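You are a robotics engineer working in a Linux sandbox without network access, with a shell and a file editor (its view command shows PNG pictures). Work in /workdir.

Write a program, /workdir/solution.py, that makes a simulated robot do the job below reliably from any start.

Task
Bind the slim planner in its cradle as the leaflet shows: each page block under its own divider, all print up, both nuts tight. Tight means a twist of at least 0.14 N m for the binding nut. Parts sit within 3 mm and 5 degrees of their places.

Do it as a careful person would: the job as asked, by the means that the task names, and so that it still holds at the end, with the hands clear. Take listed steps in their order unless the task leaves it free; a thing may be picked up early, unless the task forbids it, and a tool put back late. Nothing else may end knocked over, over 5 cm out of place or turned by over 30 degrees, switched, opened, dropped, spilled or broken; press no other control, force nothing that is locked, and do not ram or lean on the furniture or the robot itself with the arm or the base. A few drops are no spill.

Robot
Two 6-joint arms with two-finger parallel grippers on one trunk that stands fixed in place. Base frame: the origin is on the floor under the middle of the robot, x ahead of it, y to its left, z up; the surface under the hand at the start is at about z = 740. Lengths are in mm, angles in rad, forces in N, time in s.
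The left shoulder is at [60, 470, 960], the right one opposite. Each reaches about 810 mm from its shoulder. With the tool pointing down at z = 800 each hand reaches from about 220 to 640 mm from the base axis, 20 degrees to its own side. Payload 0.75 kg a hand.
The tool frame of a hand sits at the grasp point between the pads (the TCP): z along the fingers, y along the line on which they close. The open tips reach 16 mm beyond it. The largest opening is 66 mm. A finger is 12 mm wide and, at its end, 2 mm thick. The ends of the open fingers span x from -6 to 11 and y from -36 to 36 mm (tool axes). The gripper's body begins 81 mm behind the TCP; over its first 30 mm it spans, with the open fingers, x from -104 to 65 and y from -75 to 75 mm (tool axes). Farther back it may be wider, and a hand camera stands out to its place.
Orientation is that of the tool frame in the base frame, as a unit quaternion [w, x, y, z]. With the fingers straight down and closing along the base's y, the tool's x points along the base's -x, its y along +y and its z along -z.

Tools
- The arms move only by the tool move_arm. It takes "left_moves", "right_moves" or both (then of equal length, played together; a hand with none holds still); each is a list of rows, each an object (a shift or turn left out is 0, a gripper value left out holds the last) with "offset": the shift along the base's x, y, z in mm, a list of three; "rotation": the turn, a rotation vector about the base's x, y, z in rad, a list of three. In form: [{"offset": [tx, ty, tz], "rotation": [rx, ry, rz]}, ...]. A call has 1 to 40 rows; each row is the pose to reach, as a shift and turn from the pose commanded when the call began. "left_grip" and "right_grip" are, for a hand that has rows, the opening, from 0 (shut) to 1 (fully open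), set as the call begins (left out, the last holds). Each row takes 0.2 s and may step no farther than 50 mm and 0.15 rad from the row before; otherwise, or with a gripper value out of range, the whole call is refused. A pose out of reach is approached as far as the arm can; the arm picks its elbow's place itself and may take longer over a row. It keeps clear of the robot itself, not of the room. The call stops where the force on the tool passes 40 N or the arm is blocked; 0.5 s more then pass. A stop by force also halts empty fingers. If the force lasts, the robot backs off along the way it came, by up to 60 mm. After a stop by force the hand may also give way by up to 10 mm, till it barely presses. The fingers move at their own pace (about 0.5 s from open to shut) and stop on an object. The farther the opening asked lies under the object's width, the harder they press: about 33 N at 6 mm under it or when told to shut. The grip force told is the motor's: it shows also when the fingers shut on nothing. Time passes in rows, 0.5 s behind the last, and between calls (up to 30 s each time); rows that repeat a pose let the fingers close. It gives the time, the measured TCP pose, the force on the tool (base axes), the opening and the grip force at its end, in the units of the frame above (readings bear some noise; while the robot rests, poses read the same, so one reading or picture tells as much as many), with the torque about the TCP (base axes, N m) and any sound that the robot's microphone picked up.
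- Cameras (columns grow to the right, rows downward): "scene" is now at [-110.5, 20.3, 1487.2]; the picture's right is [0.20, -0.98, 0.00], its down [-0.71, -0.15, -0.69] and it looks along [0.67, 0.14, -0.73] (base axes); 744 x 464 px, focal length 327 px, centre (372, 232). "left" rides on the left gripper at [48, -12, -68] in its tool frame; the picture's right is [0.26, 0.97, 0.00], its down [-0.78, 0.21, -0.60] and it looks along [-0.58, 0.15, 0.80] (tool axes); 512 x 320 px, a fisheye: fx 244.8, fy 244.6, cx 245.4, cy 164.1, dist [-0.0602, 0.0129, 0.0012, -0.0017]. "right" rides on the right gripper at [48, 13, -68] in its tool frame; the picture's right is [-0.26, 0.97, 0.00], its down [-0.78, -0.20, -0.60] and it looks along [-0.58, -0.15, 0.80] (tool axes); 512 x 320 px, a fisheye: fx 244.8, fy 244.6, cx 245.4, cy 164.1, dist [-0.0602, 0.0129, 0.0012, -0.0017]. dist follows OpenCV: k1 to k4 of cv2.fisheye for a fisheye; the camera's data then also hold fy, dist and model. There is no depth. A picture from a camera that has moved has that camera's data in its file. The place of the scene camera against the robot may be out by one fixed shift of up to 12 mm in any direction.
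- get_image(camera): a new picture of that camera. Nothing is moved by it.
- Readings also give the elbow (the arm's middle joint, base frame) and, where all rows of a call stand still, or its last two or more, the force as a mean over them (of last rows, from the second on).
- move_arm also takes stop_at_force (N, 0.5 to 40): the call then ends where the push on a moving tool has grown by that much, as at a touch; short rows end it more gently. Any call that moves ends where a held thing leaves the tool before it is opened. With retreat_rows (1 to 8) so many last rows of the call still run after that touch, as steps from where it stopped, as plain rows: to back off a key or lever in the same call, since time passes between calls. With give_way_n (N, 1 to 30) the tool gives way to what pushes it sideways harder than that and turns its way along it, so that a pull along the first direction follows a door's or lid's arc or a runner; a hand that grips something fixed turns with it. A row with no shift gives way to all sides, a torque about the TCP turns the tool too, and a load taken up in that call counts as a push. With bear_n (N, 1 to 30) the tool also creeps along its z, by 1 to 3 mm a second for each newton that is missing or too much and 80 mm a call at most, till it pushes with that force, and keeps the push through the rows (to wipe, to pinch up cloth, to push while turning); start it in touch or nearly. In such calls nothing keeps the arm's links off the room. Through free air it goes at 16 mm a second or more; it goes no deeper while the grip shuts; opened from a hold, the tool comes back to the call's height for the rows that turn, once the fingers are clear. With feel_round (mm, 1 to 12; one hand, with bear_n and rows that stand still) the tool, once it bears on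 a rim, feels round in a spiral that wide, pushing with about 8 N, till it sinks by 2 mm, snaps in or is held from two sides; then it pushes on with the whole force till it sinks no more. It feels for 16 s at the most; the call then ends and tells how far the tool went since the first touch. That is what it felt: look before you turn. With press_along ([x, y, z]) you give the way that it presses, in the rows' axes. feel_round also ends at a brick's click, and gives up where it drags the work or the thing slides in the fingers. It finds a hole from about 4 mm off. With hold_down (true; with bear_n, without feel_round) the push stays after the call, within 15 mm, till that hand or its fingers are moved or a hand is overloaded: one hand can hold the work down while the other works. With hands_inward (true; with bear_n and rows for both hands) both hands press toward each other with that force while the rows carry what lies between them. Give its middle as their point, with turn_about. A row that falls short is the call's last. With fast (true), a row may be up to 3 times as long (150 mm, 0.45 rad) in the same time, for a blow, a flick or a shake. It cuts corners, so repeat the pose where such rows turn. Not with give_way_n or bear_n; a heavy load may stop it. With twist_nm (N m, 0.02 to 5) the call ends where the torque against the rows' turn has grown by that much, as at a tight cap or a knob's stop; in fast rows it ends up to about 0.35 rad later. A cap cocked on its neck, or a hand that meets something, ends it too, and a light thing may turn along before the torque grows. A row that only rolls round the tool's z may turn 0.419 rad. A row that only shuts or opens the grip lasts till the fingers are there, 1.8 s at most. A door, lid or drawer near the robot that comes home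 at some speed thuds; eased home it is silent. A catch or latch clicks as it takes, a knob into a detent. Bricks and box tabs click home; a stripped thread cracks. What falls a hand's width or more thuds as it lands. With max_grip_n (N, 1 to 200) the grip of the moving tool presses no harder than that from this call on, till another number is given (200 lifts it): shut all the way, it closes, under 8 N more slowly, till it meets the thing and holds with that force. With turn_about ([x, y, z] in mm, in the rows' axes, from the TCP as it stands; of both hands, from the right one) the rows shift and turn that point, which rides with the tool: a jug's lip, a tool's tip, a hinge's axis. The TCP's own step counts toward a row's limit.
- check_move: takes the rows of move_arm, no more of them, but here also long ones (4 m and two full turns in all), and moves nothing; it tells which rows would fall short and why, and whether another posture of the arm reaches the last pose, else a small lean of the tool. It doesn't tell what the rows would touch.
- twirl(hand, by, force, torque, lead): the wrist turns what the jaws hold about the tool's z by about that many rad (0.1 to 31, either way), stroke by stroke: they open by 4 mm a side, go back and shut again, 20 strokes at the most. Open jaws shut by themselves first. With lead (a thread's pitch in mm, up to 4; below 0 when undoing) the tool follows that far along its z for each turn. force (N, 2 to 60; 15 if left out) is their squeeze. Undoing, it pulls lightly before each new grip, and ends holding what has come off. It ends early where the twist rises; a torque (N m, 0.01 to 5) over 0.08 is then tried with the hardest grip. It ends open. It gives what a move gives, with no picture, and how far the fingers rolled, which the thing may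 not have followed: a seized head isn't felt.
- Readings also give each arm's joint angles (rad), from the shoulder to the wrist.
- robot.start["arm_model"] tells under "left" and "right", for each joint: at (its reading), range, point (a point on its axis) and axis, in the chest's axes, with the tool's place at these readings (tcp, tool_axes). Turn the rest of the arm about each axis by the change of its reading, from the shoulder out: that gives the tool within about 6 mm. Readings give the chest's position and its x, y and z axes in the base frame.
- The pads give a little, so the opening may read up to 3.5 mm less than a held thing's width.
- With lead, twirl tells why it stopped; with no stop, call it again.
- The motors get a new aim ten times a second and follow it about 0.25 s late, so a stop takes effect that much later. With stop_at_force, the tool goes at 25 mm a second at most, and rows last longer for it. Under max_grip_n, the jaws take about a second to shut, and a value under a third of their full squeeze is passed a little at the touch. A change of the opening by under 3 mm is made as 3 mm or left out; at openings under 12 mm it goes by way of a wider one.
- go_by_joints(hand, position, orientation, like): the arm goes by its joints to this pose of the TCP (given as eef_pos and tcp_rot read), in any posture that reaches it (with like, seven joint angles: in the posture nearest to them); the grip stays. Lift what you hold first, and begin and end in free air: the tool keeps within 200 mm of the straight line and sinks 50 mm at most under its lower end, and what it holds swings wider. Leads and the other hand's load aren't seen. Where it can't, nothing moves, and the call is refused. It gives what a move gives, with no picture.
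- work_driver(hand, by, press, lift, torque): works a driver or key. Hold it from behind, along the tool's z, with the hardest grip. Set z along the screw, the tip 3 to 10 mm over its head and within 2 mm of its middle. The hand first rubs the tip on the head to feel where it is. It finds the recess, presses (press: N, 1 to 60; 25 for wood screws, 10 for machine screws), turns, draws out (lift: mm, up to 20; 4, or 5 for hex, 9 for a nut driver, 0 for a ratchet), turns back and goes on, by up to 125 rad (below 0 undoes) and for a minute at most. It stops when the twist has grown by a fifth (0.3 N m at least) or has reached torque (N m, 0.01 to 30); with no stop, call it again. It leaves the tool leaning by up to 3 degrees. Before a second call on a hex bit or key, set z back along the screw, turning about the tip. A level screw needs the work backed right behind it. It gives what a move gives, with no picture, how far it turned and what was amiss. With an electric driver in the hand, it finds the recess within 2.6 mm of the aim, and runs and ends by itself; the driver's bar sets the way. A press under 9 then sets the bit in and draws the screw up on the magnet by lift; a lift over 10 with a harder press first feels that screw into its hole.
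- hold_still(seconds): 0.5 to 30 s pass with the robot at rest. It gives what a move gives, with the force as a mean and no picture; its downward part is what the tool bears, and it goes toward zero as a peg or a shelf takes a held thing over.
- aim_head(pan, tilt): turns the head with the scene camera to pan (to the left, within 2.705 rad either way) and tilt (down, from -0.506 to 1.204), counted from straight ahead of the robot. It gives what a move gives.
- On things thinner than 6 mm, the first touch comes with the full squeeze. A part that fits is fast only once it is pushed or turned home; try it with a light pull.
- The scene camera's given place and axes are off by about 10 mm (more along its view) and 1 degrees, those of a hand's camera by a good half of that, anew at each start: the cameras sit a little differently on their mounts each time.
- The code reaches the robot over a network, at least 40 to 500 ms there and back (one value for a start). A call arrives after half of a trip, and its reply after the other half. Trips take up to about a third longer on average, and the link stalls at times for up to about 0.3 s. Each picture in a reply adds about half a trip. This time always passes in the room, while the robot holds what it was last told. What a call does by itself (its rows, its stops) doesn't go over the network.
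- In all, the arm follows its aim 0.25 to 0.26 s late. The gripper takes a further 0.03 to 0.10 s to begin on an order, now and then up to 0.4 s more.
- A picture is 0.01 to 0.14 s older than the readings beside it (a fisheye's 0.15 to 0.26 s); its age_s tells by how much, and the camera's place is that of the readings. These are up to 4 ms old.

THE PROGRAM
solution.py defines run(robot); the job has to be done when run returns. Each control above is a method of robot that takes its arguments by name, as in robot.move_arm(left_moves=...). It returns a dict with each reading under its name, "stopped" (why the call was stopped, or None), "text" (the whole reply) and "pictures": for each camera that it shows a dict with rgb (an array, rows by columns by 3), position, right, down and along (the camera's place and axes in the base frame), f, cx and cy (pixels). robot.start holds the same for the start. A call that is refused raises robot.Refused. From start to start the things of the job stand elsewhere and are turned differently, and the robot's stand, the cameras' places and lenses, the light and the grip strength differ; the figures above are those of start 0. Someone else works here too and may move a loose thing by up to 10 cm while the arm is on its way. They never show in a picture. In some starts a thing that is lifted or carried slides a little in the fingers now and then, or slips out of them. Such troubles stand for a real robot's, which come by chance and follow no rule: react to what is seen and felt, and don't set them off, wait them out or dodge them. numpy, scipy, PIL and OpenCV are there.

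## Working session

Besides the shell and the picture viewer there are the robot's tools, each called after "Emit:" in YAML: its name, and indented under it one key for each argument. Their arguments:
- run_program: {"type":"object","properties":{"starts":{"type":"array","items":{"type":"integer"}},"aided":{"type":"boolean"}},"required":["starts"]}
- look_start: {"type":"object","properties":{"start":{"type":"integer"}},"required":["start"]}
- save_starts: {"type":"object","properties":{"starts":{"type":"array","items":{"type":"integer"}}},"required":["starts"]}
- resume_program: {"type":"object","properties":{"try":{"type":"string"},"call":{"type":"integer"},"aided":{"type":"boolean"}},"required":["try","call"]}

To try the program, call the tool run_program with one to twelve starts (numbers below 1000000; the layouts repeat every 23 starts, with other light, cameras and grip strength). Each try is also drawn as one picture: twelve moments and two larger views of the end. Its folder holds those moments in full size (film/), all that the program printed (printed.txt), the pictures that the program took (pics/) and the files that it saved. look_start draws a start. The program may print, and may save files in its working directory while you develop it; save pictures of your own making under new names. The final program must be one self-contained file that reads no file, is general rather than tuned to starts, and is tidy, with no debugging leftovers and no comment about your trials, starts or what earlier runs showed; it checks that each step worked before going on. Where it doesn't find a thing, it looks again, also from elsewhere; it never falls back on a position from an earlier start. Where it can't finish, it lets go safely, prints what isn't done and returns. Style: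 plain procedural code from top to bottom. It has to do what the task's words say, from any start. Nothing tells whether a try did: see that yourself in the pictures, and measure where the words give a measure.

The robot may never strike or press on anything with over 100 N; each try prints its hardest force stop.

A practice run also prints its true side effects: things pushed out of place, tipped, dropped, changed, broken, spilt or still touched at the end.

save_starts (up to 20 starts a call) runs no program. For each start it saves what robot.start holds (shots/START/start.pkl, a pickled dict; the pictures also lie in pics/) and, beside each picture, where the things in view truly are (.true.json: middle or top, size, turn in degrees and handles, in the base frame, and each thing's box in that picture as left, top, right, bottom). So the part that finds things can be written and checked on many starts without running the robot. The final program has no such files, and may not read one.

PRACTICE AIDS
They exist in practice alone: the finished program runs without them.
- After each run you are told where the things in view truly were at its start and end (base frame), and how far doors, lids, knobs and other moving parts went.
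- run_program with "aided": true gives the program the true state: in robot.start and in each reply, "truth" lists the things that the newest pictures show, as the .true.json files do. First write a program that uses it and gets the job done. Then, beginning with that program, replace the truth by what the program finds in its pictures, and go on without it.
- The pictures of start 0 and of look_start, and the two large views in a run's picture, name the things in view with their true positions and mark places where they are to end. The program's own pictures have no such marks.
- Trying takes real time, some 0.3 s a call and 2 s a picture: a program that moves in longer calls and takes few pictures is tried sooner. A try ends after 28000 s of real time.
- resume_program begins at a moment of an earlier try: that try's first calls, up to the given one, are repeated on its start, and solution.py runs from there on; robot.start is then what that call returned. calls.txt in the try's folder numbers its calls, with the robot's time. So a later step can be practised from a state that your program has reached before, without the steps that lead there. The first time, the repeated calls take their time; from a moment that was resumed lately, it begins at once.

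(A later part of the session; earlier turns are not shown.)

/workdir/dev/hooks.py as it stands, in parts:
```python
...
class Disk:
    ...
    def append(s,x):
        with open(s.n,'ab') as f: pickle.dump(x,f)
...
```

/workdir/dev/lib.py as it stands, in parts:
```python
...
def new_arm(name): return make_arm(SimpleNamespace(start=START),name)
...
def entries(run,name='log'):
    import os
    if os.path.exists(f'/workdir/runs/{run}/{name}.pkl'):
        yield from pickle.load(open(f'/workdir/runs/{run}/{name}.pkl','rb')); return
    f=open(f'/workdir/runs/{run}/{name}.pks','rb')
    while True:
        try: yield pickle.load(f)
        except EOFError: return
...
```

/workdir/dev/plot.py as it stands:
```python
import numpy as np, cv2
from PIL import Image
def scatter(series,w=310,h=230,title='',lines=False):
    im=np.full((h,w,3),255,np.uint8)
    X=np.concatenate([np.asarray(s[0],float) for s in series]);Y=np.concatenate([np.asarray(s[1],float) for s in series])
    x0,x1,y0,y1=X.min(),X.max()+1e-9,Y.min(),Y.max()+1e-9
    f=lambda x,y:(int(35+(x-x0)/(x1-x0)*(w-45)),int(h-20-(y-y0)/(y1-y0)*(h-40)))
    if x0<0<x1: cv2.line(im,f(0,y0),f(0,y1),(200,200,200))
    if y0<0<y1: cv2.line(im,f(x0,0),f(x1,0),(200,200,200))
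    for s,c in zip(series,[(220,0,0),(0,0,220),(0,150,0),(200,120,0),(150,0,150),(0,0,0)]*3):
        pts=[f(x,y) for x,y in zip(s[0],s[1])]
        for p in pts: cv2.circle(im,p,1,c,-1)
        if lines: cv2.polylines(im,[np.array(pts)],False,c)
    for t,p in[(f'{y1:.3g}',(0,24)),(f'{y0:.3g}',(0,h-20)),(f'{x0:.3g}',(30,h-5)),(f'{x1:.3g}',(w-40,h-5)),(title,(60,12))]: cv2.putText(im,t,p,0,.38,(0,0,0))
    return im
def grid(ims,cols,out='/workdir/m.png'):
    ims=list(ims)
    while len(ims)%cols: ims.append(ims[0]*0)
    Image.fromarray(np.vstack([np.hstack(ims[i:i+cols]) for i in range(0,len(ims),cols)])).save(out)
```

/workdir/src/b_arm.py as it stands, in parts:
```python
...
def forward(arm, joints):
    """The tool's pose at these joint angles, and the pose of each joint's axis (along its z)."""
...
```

Emit:
run_program:
  starts: [0,1,3,5,6,13]
  aided: true

```text
start 0: the program ran to its end; ended at 200 s after 142 calls; force stops 0; side effects: none; picture: runs/037_start0/film.png
truly, at the start (base frame, mm): page block middle [480.0, -207.0, 760.0], turned -90.0 degrees; tab divider middle [480.0, 299.0, 758.0], turned -90.0 degrees; page block middle [622.0, 270.0, 760.0], turned 0.0 degrees; tab divider middle [480.0, -121.0, 758.0], turned -90.0 degrees; page block middle [480.0, 213.0, 760.0], turned -90.0 degrees; tab divider middle [480.0, -301.0, 758.0], turned -90.0 degrees; page block middle [622.0, 80.0, 760.0], turned 0.0 degrees; tab divider middle [480.0, 119.0, 758.0], turned -90.0 degrees; planner front cover middle [625.0, -110.0, 758.0], turned 0.0 degrees; binding nut middle [674.0, -305.0, 754.0], turned 144.0 degrees; binding nut middle [579.0, -237.0, 754.0], turned -172.0 degrees; planner back cover middle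 [485.0, 0.0, 788.0], turned -90.0 degrees; binding board middle [525.0, 0.0, 753.0], turned -90.0 degrees
truly, at the end (base frame, mm): page block middle [480.0, -207.0, 760.0], turned -90.0 degrees; tab divider middle [480.0, 299.0, 758.0], turned -90.0 degrees; page block middle [622.0, 270.0, 760.0], turned 0.0 degrees; tab divider middle [480.0, -121.0, 758.0], turned -90.0 degrees; page block middle [480.0, 213.0, 760.0], turned -90.0 degrees; tab divider middle [480.0, -301.0, 758.0], turned -90.0 degrees; page block middle [622.0, 80.0, 760.0], turned 0.0 degrees; tab divider middle [480.0, 119.0, 758.0], turned -90.0 degrees; planner front cover middle [625.0, -110.0, 758.0], turned 0.0 degrees; binding nut middle [674.0, -305.0, 754.0], turned 144.0 degrees; binding nut middle [579.0, -237.0, 754.0], turned -172.0 degrees; caddy middle [335.0, -730.0, 757.0], turned -90.0 degrees
truly, parts that move: door lever turns from 0 (shut) to 40 (open) degrees: -0 at the start, -0 to -0 on the way, -0 at the end
right far [ 707.34 -530.42  836.76]
right near [ 608.67 -427.64  811.2 ]
END calls 142 rss 98 cpu 1 wall 140 recoveries 0

start 1: the program ran to its end; ended at 171 s after 142 calls; force stops 0; side effects: none; picture: runs/037_start1/film.png
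truly, at the start (base frame, mm): page block middle [480.0, -207.0, 760.0], turned -90.0 degrees; tab divider middle [480.0, 299.0, 758.0], turned -90.0 degrees; page block middle [622.0, 270.0, 760.0], turned 0.0 degrees; tab divider middle [480.0, -121.0, 758.0], turned -90.0 degrees; page block middle [480.0, 213.0, 760.0], turned -90.0 degrees; tab divider middle [480.0, -301.0, 758.0], turned -90.0 degrees; page block middle [622.0, 80.0, 760.0], turned 0.0 degrees; tab divider middle [480.0, 119.0, 758.0], turned -90.0 degrees; planner front cover middle [625.0, -110.0, 758.0], turned 0.0 degrees; binding nut middle [690.0, -309.0, 745.0], turned 85.0 degrees; binding nut middle [519.0, -358.0, 754.0], turned 116.0 degrees; planner back cover middle [485.0, 0.0, 788.0], turned -90.0 degrees; binding board middle [525.0, 0.0, 753.0], turned -90.0 degrees
truly, at the end (base frame, mm): page block middle [480.0, -207.0, 760.0], turned -90.0 degrees; tab divider middle [480.0, 299.0, 758.0], turned -90.0 degrees; page block middle [622.0, 270.0, 760.0], turned 0.0 degrees; tab divider middle [480.0, -121.0, 758.0], turned -90.0 degrees; page block middle [480.0, 213.0, 760.0], turned -90.0 degrees; tab divider middle [480.0, -301.0, 758.0], turned -90.0 degrees; page block middle [622.0, 80.0, 760.0], turned 0.0 degrees; tab divider middle [480.0, 119.0, 758.0], turned -90.0 degrees; planner front cover middle [625.0, -110.0, 758.0], turned 0.0 degrees; binding nut middle [690.0, -309.0, 745.0], turned 85.0 degrees; binding nut middle [519.0, -358.0, 754.0], turned 116.0 degrees; caddy middle [335.0, -730.0, 757.0], turned -90.0 degrees
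truly, parts that move: door lever turns from 0 (shut) to 40 (open) degrees: -0 at the start, -0 to -0 on the way, -0 at the end
right far [ 707.34 -530.42  836.96]
right near [ 608.67 -427.64  811.4 ]
END calls 142 rss 98 cpu 1 wall 120 recoveries 0

start 3: the program ran to its end; ended at 176 s after 142 calls; force stops 0; side effects: none; picture: runs/037_start3/film.png
truly, at the start (base frame, mm): page block middle [480.0, -207.0, 760.0], turned -90.0 degrees; tab divider middle [480.0, 299.0, 758.0], turned -90.0 degrees; page block middle [622.0, 270.0, 760.0], turned 0.0 degrees; tab divider middle [480.0, -121.0, 758.0], turned -90.0 degrees; page block middle [480.0, 213.0, 760.0], turned -90.0 degrees; tab divider middle [480.0, -301.0, 758.0], turned -90.0 degrees; page block middle [622.0, 80.0, 760.0], turned 0.0 degrees; tab divider middle [480.0, 119.0, 758.0], turned -90.0 degrees; planner front cover middle [625.0, -110.0, 758.0], turned 0.0 degrees; binding nut middle [628.0, -333.0, 754.0], turned 126.0 degrees; planner back cover middle [485.0, 0.0, 788.0], turned -90.0 degrees; binding board middle [525.0, 0.0, 753.0], turned -90.0 degrees
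truly, at the end (base frame, mm): page block middle [480.0, -207.0, 760.0], turned -90.0 degrees; tab divider middle [480.0, 299.0, 758.0], turned -90.0 degrees; page block middle [622.0, 270.0, 760.0], turned 0.0 degrees; tab divider middle [480.0, -121.0, 758.0], turned -90.0 degrees; page block middle [480.0, 213.0, 760.0], turned -90.0 degrees; tab divider middle [480.0, -301.0, 758.0], turned -90.0 degrees; page block middle [622.0, 80.0, 760.0], turned 0.0 degrees; tab divider middle [480.0, 119.0, 758.0], turned -90.0 degrees; planner front cover middle [625.0, -110.0, 758.0], turned 0.0 degrees; binding nut middle [628.0, -333.0, 754.0], turned 126.0 degrees; binding nut middle [525.0, -389.0, 749.0], turned 142.0 degrees; caddy middle [335.0, -730.0, 757.0], turned -90.0 degrees
truly, parts that move: door lever turns from 0 (shut) to 40 (open) degrees: -0 at the start, -0 to -0 on the way, -0 at the end
right far [ 707.54 -530.32  836.46]
right near [ 608.87 -427.54  810.9 ]
END calls 142 rss 98 cpu 1 wall 123 recoveries 0

start 5: the program ran to its end; ended at 166 s after 142 calls; force stops 0; side effects: none; picture: runs/037_start5/film.png
truly, at the start (base frame, mm): page block middle [480.0, -207.0, 760.0], turned -90.0 degrees; tab divider middle [480.0, 299.0, 758.0], turned -90.0 degrees; page block middle [622.0, 270.0, 760.0], turned 0.0 degrees; tab divider middle [480.0, -121.0, 758.0], turned -90.0 degrees; page block middle [480.0, 213.0, 760.0], turned -90.0 degrees; tab divider middle [480.0, -301.0, 758.0], turned -90.0 degrees; page block middle [622.0, 80.0, 760.0], turned 0.0 degrees; tab divider middle [480.0, 119.0, 758.0], turned -90.0 degrees; planner front cover middle [625.0, -110.0, 758.0], turned 0.0 degrees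; binding nut middle [668.0, -295.0, 754.0], turned -22.0 degrees; binding nut middle [593.0, -393.0, 745.0], turned 144.0 degrees; planner back cover middle [485.0, 0.0, 788.0], turned -90.0 degrees; binding board middle [525.0, 0.0, 753.0], turned -90.0 degrees
truly, at the end (base frame, mm): page block middle [480.0, -207.0, 760.0], turned -90.0 degrees; tab divider middle [480.0, 299.0, 758.0], turned -90.0 degrees; page block middle [622.0, 270.0, 760.0], turned 0.0 degrees; tab divider middle [480.0, -121.0, 758.0], turned -90.0 degrees; page block middle [480.0, 213.0, 760.0], turned -90.0 degrees; tab divider middle [480.0, -301.0, 758.0], turned -90.0 degrees; page block middle [622.0, 80.0, 760.0], turned 0.0 degrees; tab divider middle [480.0, 119.0, 758.0], turned -90.0 degrees; planner front cover middle [625.0, -110.0, 758.0], turned 0.0 degrees; binding nut middle [668.0, -295.0, 754.0], turned -22.0 degrees; binding nut middle [593.0, -393.0, 745.0], turned 144.0 degrees; caddy middle [335.0, -730.0, 757.0], turned -90.0 degrees
truly, parts that move: door lever turns from 0 (shut) to 40 (open) degrees: -0 at the start, -0 to -0 on the way, -0 at the end
right far [ 707.64 -530.52  836.96]
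right near [ 608.97 -427.74  811.4 ]
END calls 142 rss 98 cpu 1 wall 115 recoveries 0

start 6: the program ran to its end; ended at 171 s after 142 calls; force stops 0; side effects: none; picture: runs/037_start6/film.png
truly, at the start (base frame, mm): page block middle [480.0, -207.0, 760.0], turned -90.0 degrees; tab divider middle [480.0, 299.0, 758.0], turned -90.0 degrees; page block middle [622.0, 270.0, 760.0], turned 0.0 degrees; tab divider middle [480.0, -121.0, 758.0], turned -90.0 degrees; page block middle [480.0, 213.0, 760.0], turned -90.0 degrees; tab divider middle [480.0, -301.0, 758.0], turned -90.0 degrees; page block middle [622.0, 80.0, 760.0], turned 0.0 degrees; tab divider middle [480.0, 119.0, 758.0], turned -90.0 degrees; planner front cover middle [625.0, -110.0, 758.0], turned 0.0 degrees; binding nut middle [653.0, -390.0, 749.0], turned 95.0 degrees; binding nut middle [494.0, -394.0, 749.0], turned 5.0 degrees; planner back cover middle [485.0, 0.0, 788.0], turned -90.0 degrees; binding board middle [525.0, 0.0, 753.0], turned -90.0 degrees; planner leaflet middle [802.0, 68.0, 873.0], turned -86.0 degrees
truly, at the end (base frame, mm): page block middle [480.0, -207.0, 760.0], turned -90.0 degrees; tab divider middle [480.0, 299.0, 758.0], turned -90.0 degrees; page block middle [622.0, 270.0, 760.0], turned 0.0 degrees; tab divider middle [480.0, -121.0, 758.0], turned -90.0 degrees; page block middle [480.0, 213.0, 760.0], turned -90.0 degrees; tab divider middle [480.0, -301.0, 758.0], turned -90.0 degrees; page block middle [622.0, 80.0, 760.0], turned 0.0 degrees; tab divider middle [480.0, 119.0, 758.0], turned -90.0 degrees; planner front cover middle [625.0, -110.0, 758.0], turned 0.0 degrees; binding nut middle [653.0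, -390.0, 749.0], turned 95.0 degrees; binding nut middle [494.0, -394.0, 749.0], turned 5.0 degrees; planner leaflet middle [802.0, 68.0, 873.0], turned -86.0 degrees; caddy middle [335.0, -730.0, 757.0], turned -90.0 degrees
truly, parts that move: door lever turns from 0 (shut) to 40 (open) degrees: -0 at the start, -0 to -0 on the way, -0 at the end
right far [ 707.34 -530.42  836.66]
right near [ 608.67 -427.64  811.1 ]
END calls 142 rss 98 cpu 1 wall 123 recoveries 0

start 13: the program ran to its end; ended at 188 s after 142 calls; force stops 0; side effects: none; picture: runs/037_start13/film.png
truly, at the start (base frame, mm): page block middle [480.0, -207.0, 760.0], turned -90.0 degrees; tab divider middle [480.0, 299.0, 758.0], turned -90.0 degrees; page block middle [622.0, 270.0, 760.0], turned 0.0 degrees; tab divider middle [480.0, -121.0, 758.0], turned -90.0 degrees; page block middle [480.0, 213.0, 760.0], turned -90.0 degrees; tab divider middle [480.0, -301.0, 758.0], turned -90.0 degrees; page block middle [622.0, 80.0, 760.0], turned 0.0 degrees; tab divider middle [480.0, 119.0, 758.0], turned -90.0 degrees; planner front cover middle [625.0, -110.0, 758.0], turned 0.0 degrees; binding nut middle [686.0, -229.0, 749.0], turned 90.0 degrees; binding nut middle [474.0, -364.0, 754.0], turned -173.0 degrees; planner back cover middle [485.0, 0.0, 788.0], turned -90.0 degrees; binding board middle [525.0, 0.0, 753.0], turned -90.0 degrees
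truly, at the end (base frame, mm): page block middle [480.0, -207.0, 760.0], turned -90.0 degrees; tab divider middle [480.0, 299.0, 758.0], turned -90.0 degrees; page block middle [622.0, 270.0, 760.0], turned 0.0 degrees; tab divider middle [480.0, -121.0, 758.0], turned -90.0 degrees; page block middle [480.0, 213.0, 760.0], turned -90.0 degrees; tab divider middle [480.0, -301.0, 758.0], turned -90.0 degrees; page block middle [622.0, 80.0, 760.0], turned 0.0 degrees; tab divider middle [480.0, 119.0, 758.0], turned -90.0 degrees; planner front cover middle [625.0, -110.0, 758.0], turned 0.0 degrees; binding nut middle [686.0, -229.0, 749.0], turned 90.0 degrees; binding nut middle [474.0, -364.0, 754.0], turned -173.0 degrees; caddy middle [335.0, -730.0, 757.0], turned -90.0 degrees
truly, parts that move: door lever turns from 0 (shut) to 40 (open) degrees: -0 at the start, -0 to -0 on the way, -0 at the end
right far [ 707.44 -530.42  836.86]
right near [ 608.77 -427.64  811.3 ]
END calls 142 rss 98 cpu 1 wall 130 recoveries 0
```

```bash
cd /workdir; cat > dev/fr2.py <<'E'
exec(open('/workdir/dev/lib.py').read())
np.set_printoptions(precision=0,suppress=True,linewidth=220)
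for st in (0,1,3,5,6,13):
    A=list(entries(f'037_start{st}','aims'))
    for name in('left','right'):
      out=[]
      for tag in ('far','near'):
        E=[e for e in A if e['arm']==name and e['tag']==tag]
        L=np.array([e['aim']-e['joints'] for e in E])*1000
        out.append(' '.join(f'{L[10:12,j].mean():4.0f}{L[20:22,j].mean():4.0f}|' for j in range(6)))
      print(st,name[0],'   '.join(out))
for st,name in((5,'left'),(0,'left')):
    A=list(entries(f'037_start{st}','aims'))
    E=[e for e in A if e['arm']==name and e['tag']=='far']
    for j in (1,2,4):
        print('aim',j,np.array([e['aim'][j]-E[0]['aim'][j] for e in E])*1000); print('  q',j,np.array([e['joints'][j]-E[0]['aim'][j] for e in E])*1000)
    for e in A:
        if e['arm']==name and e['tag']=='far hold': print((e['aim']-e['before'])*1000,np.round((e['joints']-e['before'])*1000,1).tolist(),e['grip'])
E
python3 dev/fr2.py
```

```text
0 l    3  -1|   -3 -56|   -7 -10|   -5  -7|    7  -0|    5  -2|      2  -1|   -4 -50|   -2 -11|    3  -1|    2  -8|    1   2|
0 r    3  -2|   -5 -58|  -15  -6|   -2  -7|    5  -8|    0   3|      2  -1|   -5 -50|   -2 -12|   -1   2|    6  -8|    2  -2|
1 l    3  -2|   -8 -58|   -5 -10|    1  -4|    2  -7|    4   3|      2  -3|   -4 -52|    0  -7|    1   4|   -2  -7|   -0  -3|
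1 r    2  -3|  -10 -62|   -5   0|   -2  -5|    2  -8|    2  -2|      1  -1|   -3 -48|   -4 -17|    1  -3|    5   1|    1   0|
3 l    4  -3|   -9 -54|   -6  -2|   -4  -1|    5  -5|    6   1|      3  -2|   -5 -48|   -2  -8|   -1  -2|    1  -5|    3  -2|
3 r    3  -2|   -9 -55|   -7  -7|    0  -9|    1  -4|    4   4|      1  -3|   -4 -44|   -2 -16|    3   3|    3  -3|   -3  -2|
5 l    2  -1|   -5 -52|   -7 -13|   -0  -6|   -0  -3|    3   3|      2  -1|   -8 -47|    5 -15|    3  -4|   -5   1|    2  -2|
5 r    3  -1|   -7 -56|   -7  -2|   -4  -5|    3  -6|    6   4|      2  -0|   -3 -51|   -5  -6|   -1  -2|    1  -9|    6   2|
6 l    4  -5|  -11 -57|   -2  -5|   -0  -2|    2  -5|    1  -2|      4  -4|   -3 -50|   -5 -10|    1   3|    3  -4|    4  -2|
6 r    4  -1|   -5 -60|  -14  -3|   -0 -11|    2  -7|   -0   5|      3  -2|   -6 -50|   -1 -10|    2   1|   -0  -5|    0  -1|
13 l    3  -2|   -7 -52|   -7  -5|   -0  -5|    4  -0|    3   2|      3  -1|   -5 -52|   -2  -7|    4   1|    4  -8|   -1  -1|
13 r    0  -1|   -6 -58|   -7  -5|    1  -8|   -0  -4|   -0   0|      2  -2|   -5 -51|   -2  -9|    2  -1|    1  -6|    4   0|
aim 1 [  0. -25. -15.  -5.   5.  15.  25.  35.  45.  55.  65.  75.  65.  55.  45.  35.  25.  15.   5.  -5. -15. -25.]
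  q 1 [33. 33. 33. 31. 30. 30. 29. 47. 45. 66. 73. 78. 79. 79. 78. 79. 79. 69. 63. 52. 40. 24.]
aim 2 [  0. -13.  -8.  -3.   2.   7.  12.  17.  22.  27.  32.  37.  32.  27.  22.  17.  12.   7.   2.  -3.  -8. -13.]
  q 2 [ 10.  -8. -11.  -4.   8.  18.  24.  20.  39.  29.  32.  53.  51.  50.  50.  36.  29.  23.  13.   7.   5.   2.]
aim 4 [ 0. -8. -5. -2.  2.  5.  8. 11. 14. 18. 21. 24. 21. 18. 14. 11.  8.  5.  2. -2. -5. -8.]
  q 4 [ 7.  0.  5.  3.  4.  3.  5. 17.  8. 24. 24. 21. 15. 15. 11. 10. 10.  9.  8.  6.  1. -8.]
[12. 17.  8. 13. 14. 14.] [8.1, 28.0, 7.4, 16.1, 15.6, 9.6] None
[  4. -11.   1.  -3.  -2.   4.] [0.8, 2.4, 0.1, -0.3, 2.3, 1.1] 0.3
[  3. -13.   1.  -3.  -4.   3.] [0.1, 0.7, 0.1, 0.0, -0.4, 0.2] 0.5
[  0. -30.  -8.   0.   0.   0.] [-0.1, 0.8, -6.5, -0.0, 4.9, 0.5] 0.30303030303030304
[  0. -30.  -8.   0.   0.   0.] [0.2, 0.5, -7.1, -0.1, 4.8, 0.5] 0.4696969696969697
[-12. -76. -24. -13. -15. -14.] [-10.3, -17.3, -14.4, -9.0, -5.6, -16.8] None
[ -2. -59. -10.  -4.  -9.   3.] [0.1, -4.6, 1.3, -0.3, -9.4, 1.2] 0.3
[ -2. -55. -11.  -4.   0.   2.] [-0.5, -0.4, -4.6, 0.4, 3.9, -2.1] 0.5
[  0. -30.  -8.   0.   0.   0.] [0.3, -0.9, 0.0, -1.0, 1.2, 0.2] 0.30303030303030304
[  0. -30.  -8.   0.   0.   0.] [0.1, 1.0, -8.5, 0.2, 7.8, -0.0] 0.4696969696969697
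aim 1 [  0. -25. -15.  -5.   5.  15.  25.  35.  45.  55.  65.  75.  65.  55.  45.  35.  25.  15.   5.  -5. -15. -25.]
  q 1 [39. 31. 31. 30. 32. 32. 34. 44. 54. 60. 68. 78. 78. 77. 76. 77. 73. 73. 61. 51. 42. 30.]
aim 2 [  0. -13.  -8.  -3.   2.   7.  12.  17.  22.  27.  32.  37.  32.  27.  22.  17.  12.   7.   2.  -3.  -8. -13.]
  q 2 [ 7.  1.  8.  8. 10. 19. 19. 17. 28. 31. 41. 44. 44. 37. 19. 21. 13. 12.  3.  3.  5. -6.]
aim 4 [ 0. -8. -5. -2.  2.  5.  8. 11. 14. 18. 21. 24. 21. 18. 14. 11.  8.  5.  2. -2. -5. -8.]
  q 4 [  9.  -1. -11.  -2.  -3.  -1.   8.  14.  13.  15.  15.  17.  21.  21.  24.  14.  15.  10.   7.  -0.  -4.  -8.]
[12. 17.  8. 13. 14. 14.] [11.0, 26.3, 15.1, 9.0, 15.2, 14.5] None
[ 1. -9. -7.  4. -1. -1.] [0.1, 1.6, -2.4, 5.6, 2.3, 0.7] 0.3
[  1. -11.  -5.  -2.  -3.  -1.] [0.1, 0.4, 0.0, 0.0, -0.2, 0.1] 0.5
[  0. -30.  -8.   0.   0.   0.] [-0.1, -0.7, -7.3, 2.8, 4.4, -0.3] 0.30303030303030304
[  0. -30.  -8.   0.   0.   0.] [-0.1, 0.5, -1.3, 2.0, 0.9, -0.8] 0.4696969696969697
[-12. -76. -24. -13. -14. -14.] [-10.7, -22.4, -15.4, -8.4, -13.4, -13.6] None
[ -1. -54.  -9.  -5.  -1.  -0.] [-0.4, -1.5, -2.5, -0.5, 0.5, -0.6] 0.3
[ -1. -53.  -6.  -4.  -1.   0.] [-0.2, -1.5, -1.1, 0.4, 1.1, 0.1] 0.5
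[  0. -30.  -8.   0.   0.   0.] [-0.2, 0.1, -10.4, 3.3, 7.9, -1.8] 0.30303030303030304
[  0. -30.  -8.   0.   0.   0.] [0.5, -2.0, -10.0, 3.5, 5.5, -2.4] 0.4696969696969697
```

```bash
cd /workdir; cat > dev/fr3.py <<'E'
exec(open('/workdir/dev/lib.py').read())
np.set_printoptions(precision=1,suppress=True,linewidth=220)
for tag in('far hold','near hold'):
    R=[]
    for st in (0,1,3,5,6,13):
        A=list(entries(f'037_start{st}','aims'))
        for name in('left','right'):
            arm=new_arm(name)
            R.append([np.r_[(forward(arm,e['joints'])[0]-forward(arm,e['before'])[0])[[0,2],3],1000*(e['joints']-e['before'])[[1,2,4]],1000*(e['aim']-e['joints'])[[1,2,3,4]]] for e in A if e['arm']==name and e['tag']==tag])
    R=np.array(R); print(tag,'dx dz | dq1 dq2 dq4 | lead 1 2 3 4')
    for i,n in enumerate('down hold hold rest rest up hold hold rest rest'.split()): print(n.ljust(5),R[:,i].mean(0),R[:,i].std(0))
E
python3 dev/fr3.py; python3 - <<'E'
exec(open('/workdir/dev/lib.py').read())
m=list(entries('037_start5','moves'))[30]; print({k:v for k,v in m['reply'].items()})
E
```

```text
far hold dx dz | dq1 dq2 dq4 | lead 1 2 3 4
down  [ -7.2 -22.6  25.9  11.   13.7  -8.9  -2.6   1.3   0.3] [0.6 1.4 5.  8.  5.5 5.  8.3 3.5 5.6]
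hold  [ -1.   -2.8   3.7   0.4   2.6 -12.6  -3.   -1.3  -2.3] [0.8 1.7 3.1 5.1 3.9 4.1 7.2 2.8 4.4]
hold  [ -0.1  -0.4   0.9  -0.7   0.8 -13.5  -2.4  -1.3  -3.1] [0.3 1.1 1.1 4.2 4.  4.4 6.9 2.6 5.3]
rest  [ -0.    0.7  -0.1  -2.3   3.  -29.6  -5.7  -1.4  -3. ] [0.5 1.  0.9 3.2 2.6 0.9 3.2 1.5 2.6]
rest  [  0.2   0.8  -0.1  -2.8   2.3 -29.6  -5.2  -1.3  -2.3] [0.3 1.2 0.5 3.9 3.4 0.4 3.9 1.5 3.4]
up    [  7.4  20.6 -19.1 -19.6  -8.6 -57.3  -4.4  -5.7  -6.3] [ 1.5  2.7  7.1 12.1  5.5  7.1 12.1  0.9  6. ]
hold  [  0.8   2.3  -2.9  -0.3  -2.4 -54.4  -4.1  -4.6  -3.9] [ 0.6  0.9  1.8  2.2  3.4  5.9 10.9  2.   6.4]
hold  [  0.3   1.7  -2.6   0.5  -0.9 -51.8  -4.6  -3.6  -3. ] [ 0.4  1.   2.2  3.8  5.1  6.  10.7  2.9  6.2]
rest  [  0.2   1.2  -0.7  -2.8   2.2 -29.4  -5.2  -1.4  -2.2] [0.7 2.7 0.8 8.  5.7 0.8 8.  1.7 5.7]
rest  [  0.2   2.1  -0.7  -5.6   4.9 -29.4  -2.4  -2.1  -4.9] [0.8 3.  0.9 7.8 5.  0.9 7.8 1.9 5. ]
near hold dx dz | dq1 dq2 dq4 | lead 1 2 3 4
down  [ -8.6 -15.7  22.   10.   11.5  -5.   -2.    2.9   2.5] [1.1 1.2 3.6 5.3 3.9 3.6 5.3 2.4 3.9]
hold  [-1.4 -1.8  2.5  0.8  4.1 -7.5 -2.8  2.3 -1.7] [0.7 0.9 1.7 1.3 3.2 3.4 5.2 2.4 4. ]
hold  [-0.2 -0.4  0.6  0.5 -0.3 -8.1 -3.3  1.  -1.3] [0.7 0.3 0.6 1.  3.1 3.1 4.5 4.2 3.3]
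rest  [ -0.    0.   -0.2  -0.1   0.3 -25.2  -7.9   1.2  -0.3] [0.3 0.2 0.5 0.8 2.2 0.6 0.8 2.4 2.2]
rest  [  0.    0.1  -0.1  -0.2   0.4 -25.2  -7.8   0.2  -0.4] [0.3 0.1 0.3 0.6 1.3 0.3 0.6 1.  1.3]
up    [  8.1  14.3 -19.8 -10.3  -9.8 -47.8 -13.7   0.7  -4.2] [1.  0.9 2.1 3.7 3.7 2.1 3.7 1.8 3.7]
hold  [  1.4   1.8  -1.9  -1.9  -3.  -46.  -11.8   0.8  -1.2] [0.5 0.7 1.2 2.3 3.  2.  4.1 3.5 3.6]
hold  [  0.6   1.   -0.9  -1.5   0.4 -45.  -10.3  -0.2  -1.6] [0.4 0.4 0.5 2.  2.9 2.1 3.9 2.2 2.1]
rest  [  0.1   0.3  -0.4  -0.1   0.  -25.3  -7.9   0.3  -0. ] [0.1 0.1 0.3 0.3 0.8 0.3 0.3 1.6 0.8]
rest  [  0.1   0.1  -0.1   0.   -0.4 -25.6  -8.   -0.4   0.4] [0.1 0.1 0.2 0.3 0.8 0.1 0.3 1.3 0.8]
{'stopped': None, 'time_s': 40.4, 'left_eef_pos': [718.0, 539.6, 865.8], 'left_tcp_rot': [0.241, -0.369, 0.895, 0.073], 'left_wrist_force': [0.1, 0.3, -2.9], 'left_mean force': [1.37, -0.23, -2.84], 'left_wrist_torque': [0.04, -0.12, -0.02], 'left_grip_width': 32.8, 'left_grasp_force': 0.0, 'left_joint angles': [-0.014, 1.0, 0.0, 0.677, -0.351, 1.08, 0.876], 'left_elbow': [345.0, 473.9, 1072.1], 'right_eef_pos': [328.0, -400.4, 943.3], 'right_tcp_rot': [-0.01, 0.001, 1.0, -0.003], 'right_wrist_force': [2.1, 0.5, -1.8], 'right_mean force': [2.07, 0.57, -0.74], 'right_wrist_torque': [0.0, 0.0, -0.01], 'right_grip_width': 66.1, 'right_grasp_force': 0.2, 'right_joint angles': [0.253, -0.171, 0.0, 2.164, 0.002, 1.173, 0.253], 'right_elbow': [67.1, -468.0, 1265.9], "left joints allow a turn about the tool's z of": [3.84, -2.094], 'chest position': [0.2, -0.1, 960.2], 'chest axes': [[1.0, 0.0, 0.0], [0.0, 1.0, 0.0], [0.0, 0.0, 1.0]], 'head pan, tilt': [0.047, 0.791]}
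```

```bash
cd /workdir && wc -l src/*.py dev/*.py && cat src/a_geom.py src/b_arm.py
```

```text
    79 src/a_geom.py
   200 src/b_arm.py
   426 src/c_sight.py
   133 src/d_setup.py
   437 src/e_sheets.py
   295 src/f_nuts.py
    58 src/g_job.py
    17 dev/an1.py
    11 dev/an2.py
    34 dev/an3.py
    23 dev/an4.py
    32 dev/an5.py
    17 dev/an6.py
    44 dev/an7.py
    64 dev/base.py
    17 dev/exp.py
    12 dev/exp_nuts.py
    19 dev/fr.py
    18 dev/fr2.py
    11 dev/fr3.py
     4 dev/full.py
    55 dev/geo.py
   124 dev/hooks.py
    11 dev/kin.py
    43 dev/lib.py
    17 dev/mont.py
    10 dev/mv.py
    19 dev/plot.py
    10 dev/sc.py
    51 dev/scenefit.py
     6 dev/show.py
    10 dev/t1.py
    10 dev/t10.py
    22 dev/t11.py
    14 dev/t12.py
    19 dev/t13.py
    22 dev/t14.py
     9 dev/t15.py
    11 dev/t16.py
    12 dev/t17.py
    20 dev/t18.py
    21 dev/t19.py
    12 dev/t2.py
    10 dev/t22.py
    19 dev/t23.py
     9 dev/t24.py
    16 dev/t25.py
    11 dev/t26.py
    10 dev/t27.py
     9 dev/t28.py
    21 dev/t29.py
    13 dev/t3.py
    24 dev/t4.py
     7 dev/t5.py
    14 dev/t6.py
     7 dev/t7.py
    12 dev/t8.py
    15 dev/t9.py
    37 dev/vis0.py
  2713 total
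import itertools
from types import SimpleNamespace

import cv2
import numpy as np
from scipy.ndimage import gaussian_filter1d, map_coordinates
from scipy.optimize import least_squares
from scipy.spatial.transform import Rotation


class Trouble(Exception):
    """A step did not work out; the text tells which."""


# ---------------------------------------------------------------- poses (4 x 4, mm and rad)

def shift(x=0.0, y=0.0, z=0.0):
    pose = np.eye(4)
    pose[:3, 3] = x, y, z
    return pose


def turn(axis, angle):
    """A turn about the x, y or z axis."""
    i = 'xyz'.index(axis)
    j, k = (i + 1) % 3, (i + 2) % 3
    pose = np.eye(4)
    pose[j, j] = pose[k, k] = np.cos(angle)
    pose[k, j] = np.sin(angle)
    pose[j, k] = -pose[k, j]
    return pose


def twist(six):
    """The pose for a shift and a rotation vector."""
    pose = shift(*six[:3])
    pose[:3, :3] = Rotation.from_rotvec(six[3:6]).as_matrix()
    return pose


def inverse(pose):
    back = np.eye(4)
    back[:3, :3] = pose[:3, :3].T
    back[:3, 3] = -pose[:3, :3].T @ pose[:3, 3]
    return back


def apply(pose, points):
    return np.asarray(points, float) @ pose[:3, :3].T + pose[:3, 3]


def gap(goal, pose):
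    """The shift and the rotation vector that lead from pose to goal."""
    rotation = Rotation.from_matrix(goal[:3, :3] @ pose[:3, :3].T).as_rotvec()
    return np.r_[goal[:3, 3] - pose[:3, 3], rotation]


def heading(pose):
    return np.arctan2(pose[1, 0], pose[0, 0])


def tilt(pose):
    return np.arccos(np.clip(pose[2, 2], -1, 1))


def level(pose):
    """The pose without its tilt."""
    return shift(*pose[:3, 3]) @ turn('z', heading(pose))


def at_height(pose, z):
    return shift(z=z - pose[2, 3]) @ pose


def leaning(pitch, roll=0.0):
    """Fingers down and leaning ahead (+x) by pitch, closing along y, with the camera ahead of them."""
    return turn('x', roll) @ turn('y', -pitch) @ turn('x', np.pi)


# ---------------------------------------------------------------- the arms

UPPER_ARM, FOREARM, HAND = (59.5, 300.0), 300.0, 199.8
FULL_OPENING = 66.0
JOINT_LOW = np.array([-3.0, -1.7, 0.36, -2.9, 0.12, -2.98])
JOINT_HIGH = np.array([3.0, 1.22, 3.0, 2.9, 2.1, 2.98])
JOINT_SCATTER = np.array([0.8, 2.0, 2.5, 2.0, 2.5, 2.5]) / 1000
JOINT_SETS = [np.flatnonzero(used) for used in itertools.product((0, 1), repeat=6) if any(used)]


def make_arm(robot, name):
    side = 1 if name == 'left' else -1
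    shoulder = np.add(robot.start['arm_model'][name]['point'][1], robot.start['chest position'])
    right, along = np.array([0.2562 * side, 0.9666, 0.0]), np.array([-0.577, 0.153 * side, 0.802])
    mount = shift(47.8, -12.3 * side, -67.7)
    mount[:3, :3] = Rotation.from_matrix(np.c_[right, np.cross(along, right), along]).as_matrix()
    arm = SimpleNamespace(robot=robot, name=name, side=side, shoulder=shoulder, mount=mount, zero=np.zeros(6), source=None)
    take_reading(arm, robot.start)
    arm.aim = arm.joints.copy()
    return arm


def forward(arm, joints):
    """The tool's pose at these joint angles, and the pose of each joint's axis (along its z)."""
    waist = shift(*arm.shoulder) @ turn('z', -arm.side * joints[0])
    upper = waist @ turn('y', joints[1])
    fore = upper @ shift(UPPER_ARM[0], 0, UPPER_ARM[1]) @ turn('y', joints[2])
    wrist = fore @ shift(z=FOREARM) @ turn('z', -arm.side * joints[3])
    hand = wrist @ turn('y', joints[4])
    tool = hand @ turn('z', -arm.side * joints[5]) @ shift(z=HAND)
    axes = [-arm.side * waist[:3, 2], upper[:3, 1], fore[:3, 1], -arm.side * wrist[:3, 2], hand[:3, 1],
            -arm.side * tool[:3, 2]]
    return tool, np.array(axes), np.array([link[:3, 3] for link in (waist, upper, fore, wrist, hand, hand)])


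def jacobian(arm, joints, point):
    """How a point that rides with the tool shifts, and the tool turns, with each joint."""
    _, axes, pivots = forward(arm, joints)
    return np.c_[np.cross(axes, point - pivots), axes].T


def joints_for(arm, tool):
    """The joint readings at which the tool truly has this pose, or None if it is out of reach."""
    out = apply(tool, [0, 0, -HAND]) - arm.shoulder
    upper, span = np.hypot(*UPPER_ARM), np.linalg.norm(out)
    if not 100 < span < upper + FOREARM:
        return None
    bearing, slope = np.arctan2(out[1], out[0]), np.arctan2(np.hypot(out[0], out[1]), out[2])
    shoulder = slope - np.arccos((upper ** 2 + span ** 2 - FOREARM ** 2) / (2 * upper * span)) - np.arctan2(*UPPER_ARM)
    fore = slope + np.arccos((FOREARM ** 2 + span ** 2 - upper ** 2) / (2 * FOREARM * span))
    wrist = (inverse(turn('z', bearing) @ turn('y', fore)) @ tool)[:3, :3]
    swivel, bend, roll = np.arctan2(wrist[1, 2], wrist[0, 2]), np.arccos(wrist[2, 2]), np.arctan2(wrist[2, 1], -wrist[2, 0])
    joints = np.array([-arm.side * bearing, shoulder, fore - shoulder, -arm.side * swivel, bend, -arm.side * roll])
    joints -= arm.zero
    return joints if (joints > JOINT_LOW).all() and (joints < JOINT_HIGH).all() else None


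def joints_within_reach(arm, tool):
    joints = None if tool is None else joints_for(arm, tool)
    if joints is None:
        raise Trouble(f'a place is out of the reach of the {arm.name} arm')
    return joints


def in_reach(arm, tool, spare=0.12):
    """Whether the arm gets there with so many rad to spare in every joint."""
    joints = joints_for(arm, tool)
    return joints is not None and (joints > JOINT_LOW + spare).all() and (joints < JOINT_HIGH - spare).all()


def take_reading(arm, reply):
    """Keeps the opening, and the joint angles refined by the finer reading of the tool's pose."""
    joints = np.delete(reply[arm.name + '_joint angles'], 2)
    read = shift(*reply[arm.name + '_eef_pos'])
    read[:3, :3] = Rotation.from_quat(np.roll(reply[arm.name + '_tcp_rot'], -1)).as_matrix()
    weight = np.array([0.01, 0.01, 0.01, 1, 1, 1])
    slope = jacobian(arm, joints, read[:3, 3]) * weight[:, None]
    arm.joints = joints + np.linalg.solve(slope.T @ slope + np.eye(6), slope.T @ (gap(read, forward(arm, joints)[0]) * weight))
    arm.opening = reply[arm.name + '_grip_width']
    arm.reply = reply


def tool_pose(arm):
    return forward(arm, arm.joints + arm.zero)[0]


def friction_lead(arm, joints, way):
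    """How far each motor's aim must lie from its joint to move it this way (1, -1; 0 to leave it at rest)."""
    sag = 4.4e-5 * np.linalg.norm((forward(arm, joints)[0][:3, 3] - arm.shoulder)[:2])
    middle = np.array([0.0, -sag - 0.001, -0.008, 0.0, 0.0, 0.0])
    return middle + way * np.array([0.002, sag - 0.002, 0.006, 0.003, 0.004, 0.004])


def order(arm, control, **arguments):
    """Calls one of the robot's controls and keeps this arm's readings."""
    try:
        take_reading(arm, getattr(arm.robot, control)(**arguments))
    except arm.robot.Refused as refusal:
        raise Trouble(f'the robot refused a move ({refusal})') from None
    return arm.reply


def send(arm, aims, **options):
    """Plays a list of motor aims (joint angles) as rows, in as many calls as that takes."""
    poses, last = [], arm.aim
    for aim in aims:
        step = gap(forward(arm, aim)[0], forward(arm, last)[0])
        count = int(max(np.linalg.norm(step[:3]) / 42, np.linalg.norm(step[3:]) / 0.142, np.abs(aim - last).max() / 0.3)) + 1
        poses += [last + (aim - last) * (i + 1) / count for i in range(count)]
        last = aim
    for first in range(0, len(poses), 21):
        batch, start = poses[first:first + 21], forward(arm, arm.aim)[0]
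        steps = [gap(forward(arm, aim)[0], start) for aim in batch]
        rows = [{'offset': step[:3].tolist(), 'rotation': step[3:].tolist()} for step in steps]
        reply = order(arm, 'move_arm', **{arm.name + '_moves': rows}, **options)
        arm.aim = batch[-1]
        if reply['stopped'] or 'out of reach' in reply['text']:
            arm.aim = arm.joints.copy()
            raise Trouble(f"the {arm.name} arm did not get through: {reply['stopped'] or 'out of reach'}")


def follow(arm, path, **options):
    """Takes the joints along a path, each led by its friction the way that it is going, once that has been taken up."""
    ways = np.clip(np.diff([arm.joints, *path], axis=0) / 0.002, -1, 1)
    aims = [joints + friction_lead(arm, joints, way) for joints, way in zip([arm.joints, *path], [0.8 * ways[0], *ways])]
    send(arm, aims + aims[-1:], **options)


def travel(arm, goal, step=35.0, **options):
    """Moves the tool to a pose with the wrist in a straight line, turning it the way round that its joints allow."""
    start, end = tool_pose(arm), joints_within_reach(arm, goal)
    wrists = apply(start, [0, 0, -HAND]), apply(goal, [0, 0, -HAND])
    leans = [turn('z', -heading(pose)) @ shift(*-pose[:3, 3]) @ pose for pose in (start, goal)]
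    lean = gap(leans[1], leans[0])
    short = (heading(goal) - heading(start) + np.pi) % (2 * np.pi) - np.pi
    for swing in (short, short - 2 * np.pi * np.sign(short)):
        count = int(max(np.linalg.norm(wrists[1] - wrists[0]) / step, np.hypot(swing, np.linalg.norm(lean)) / 0.11)) + 1
        path = [joints_for(arm, shift(*wrists[0] + share * (wrists[1] - wrists[0])) @ turn('z', heading(start) + share * swing)
                           @ twist(share * lean) @ leans[0] @ shift(z=HAND)) for share in np.arange(1, count + 1) / count]
        path = [joints for joints in path if joints is not None]
        if np.abs(np.diff([arm.joints] + path, axis=0)).max() < 1.0:
            return follow(arm, path, **options)
    follow(arm, np.linspace(arm.joints, end, int(np.abs(end - arm.joints).max() / 0.08) + 2)[1:], **options)


def nudge(arm, error, point, weight):
    """One small correction, made with those joints that are likely to leave the least weighted error."""
    slope, wanted, best = weight @ jacobian(arm, arm.joints + arm.zero, point), weight @ error, None
    for used in JOINT_SETS:
        part = slope[:, used]
        step = np.linalg.solve(part.T @ part + np.eye(len(used)) * 100, part.T @ wanted)
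        left = np.sum((wanted - part @ step) ** 2) + np.sum((part * JOINT_SCATTER[used]) ** 2) + 100 * step @ step
        if best is None or left < best[0]:
            best = left, used, step
    step = np.zeros(6)
    step[best[1]] = best[2]
    move_joints(arm, step)


def move_joints(arm, step, **options):
    """Moves some joints a little while the others stay at rest."""
    way = np.sign(step)
    lead, present = friction_lead(arm, arm.joints, way), arm.aim - arm.joints
    lead += way * np.clip(way * (present - lead), 0, 0.012)
    send(arm, [arm.joints + step + lead] * 2, **options)


def settle(arm, goal, tolerance, held=np.eye(4), tries=10, on_arc=False):
    """Corrects until what is held at this place in the tool lies within tolerance (across, height, tilt, heading) of goal.

    With on_arc, it may stand higher or lower along the arc on which the shoulder alone moves it."""
    weight = np.diag(1 / np.array(tolerance)[[0, 0, 1, 2, 2, 3]])
    if on_arc:
        arc = jacobian(arm, arm.joints + arm.zero, goal[:3, 3])[:3, 1]
        weight[:2, 2] = -arc[:2] / arc[2] / tolerance[0]
    for attempt in range(tries + 1):
        now = tool_pose(arm) @ held
        error = gap(goal, now)
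        if np.hypot(*(weight @ error)[:2]) < 1 and np.abs(weight @ error).max() < 1:
            return True
        if attempt < tries:
            nudge(arm, error, now[:3, 3], weight)
    return False


def set_grip(arm, opening, force=200, wait=3):
    """Opens or shuts the fingers to so many mm while the arm rests."""
    rest = arm.joints + friction_lead(arm, arm.joints, 0)
    send(arm, [rest] * wait, max_grip_n=force, **{arm.name + '_grip': min(opening / FULL_OPENING, 1.0)})


def jump(arm, goal):
    """Goes to a pose in free air by its joints, which also makes the motors' aim known exactly."""
    aim = joints_within_reach(arm, goal)
    pose = forward(arm, aim)[0]
    orientation = np.roll(Rotation.from_matrix(pose[:3, :3]).as_quat(), 1)
    order(arm, 'go_by_joints', hand=arm.name, position=pose[:3, 3].tolist(), orientation=orientation.tolist(),
          like=np.insert(aim, 2, 0).tolist())
    arm.aim = aim
```

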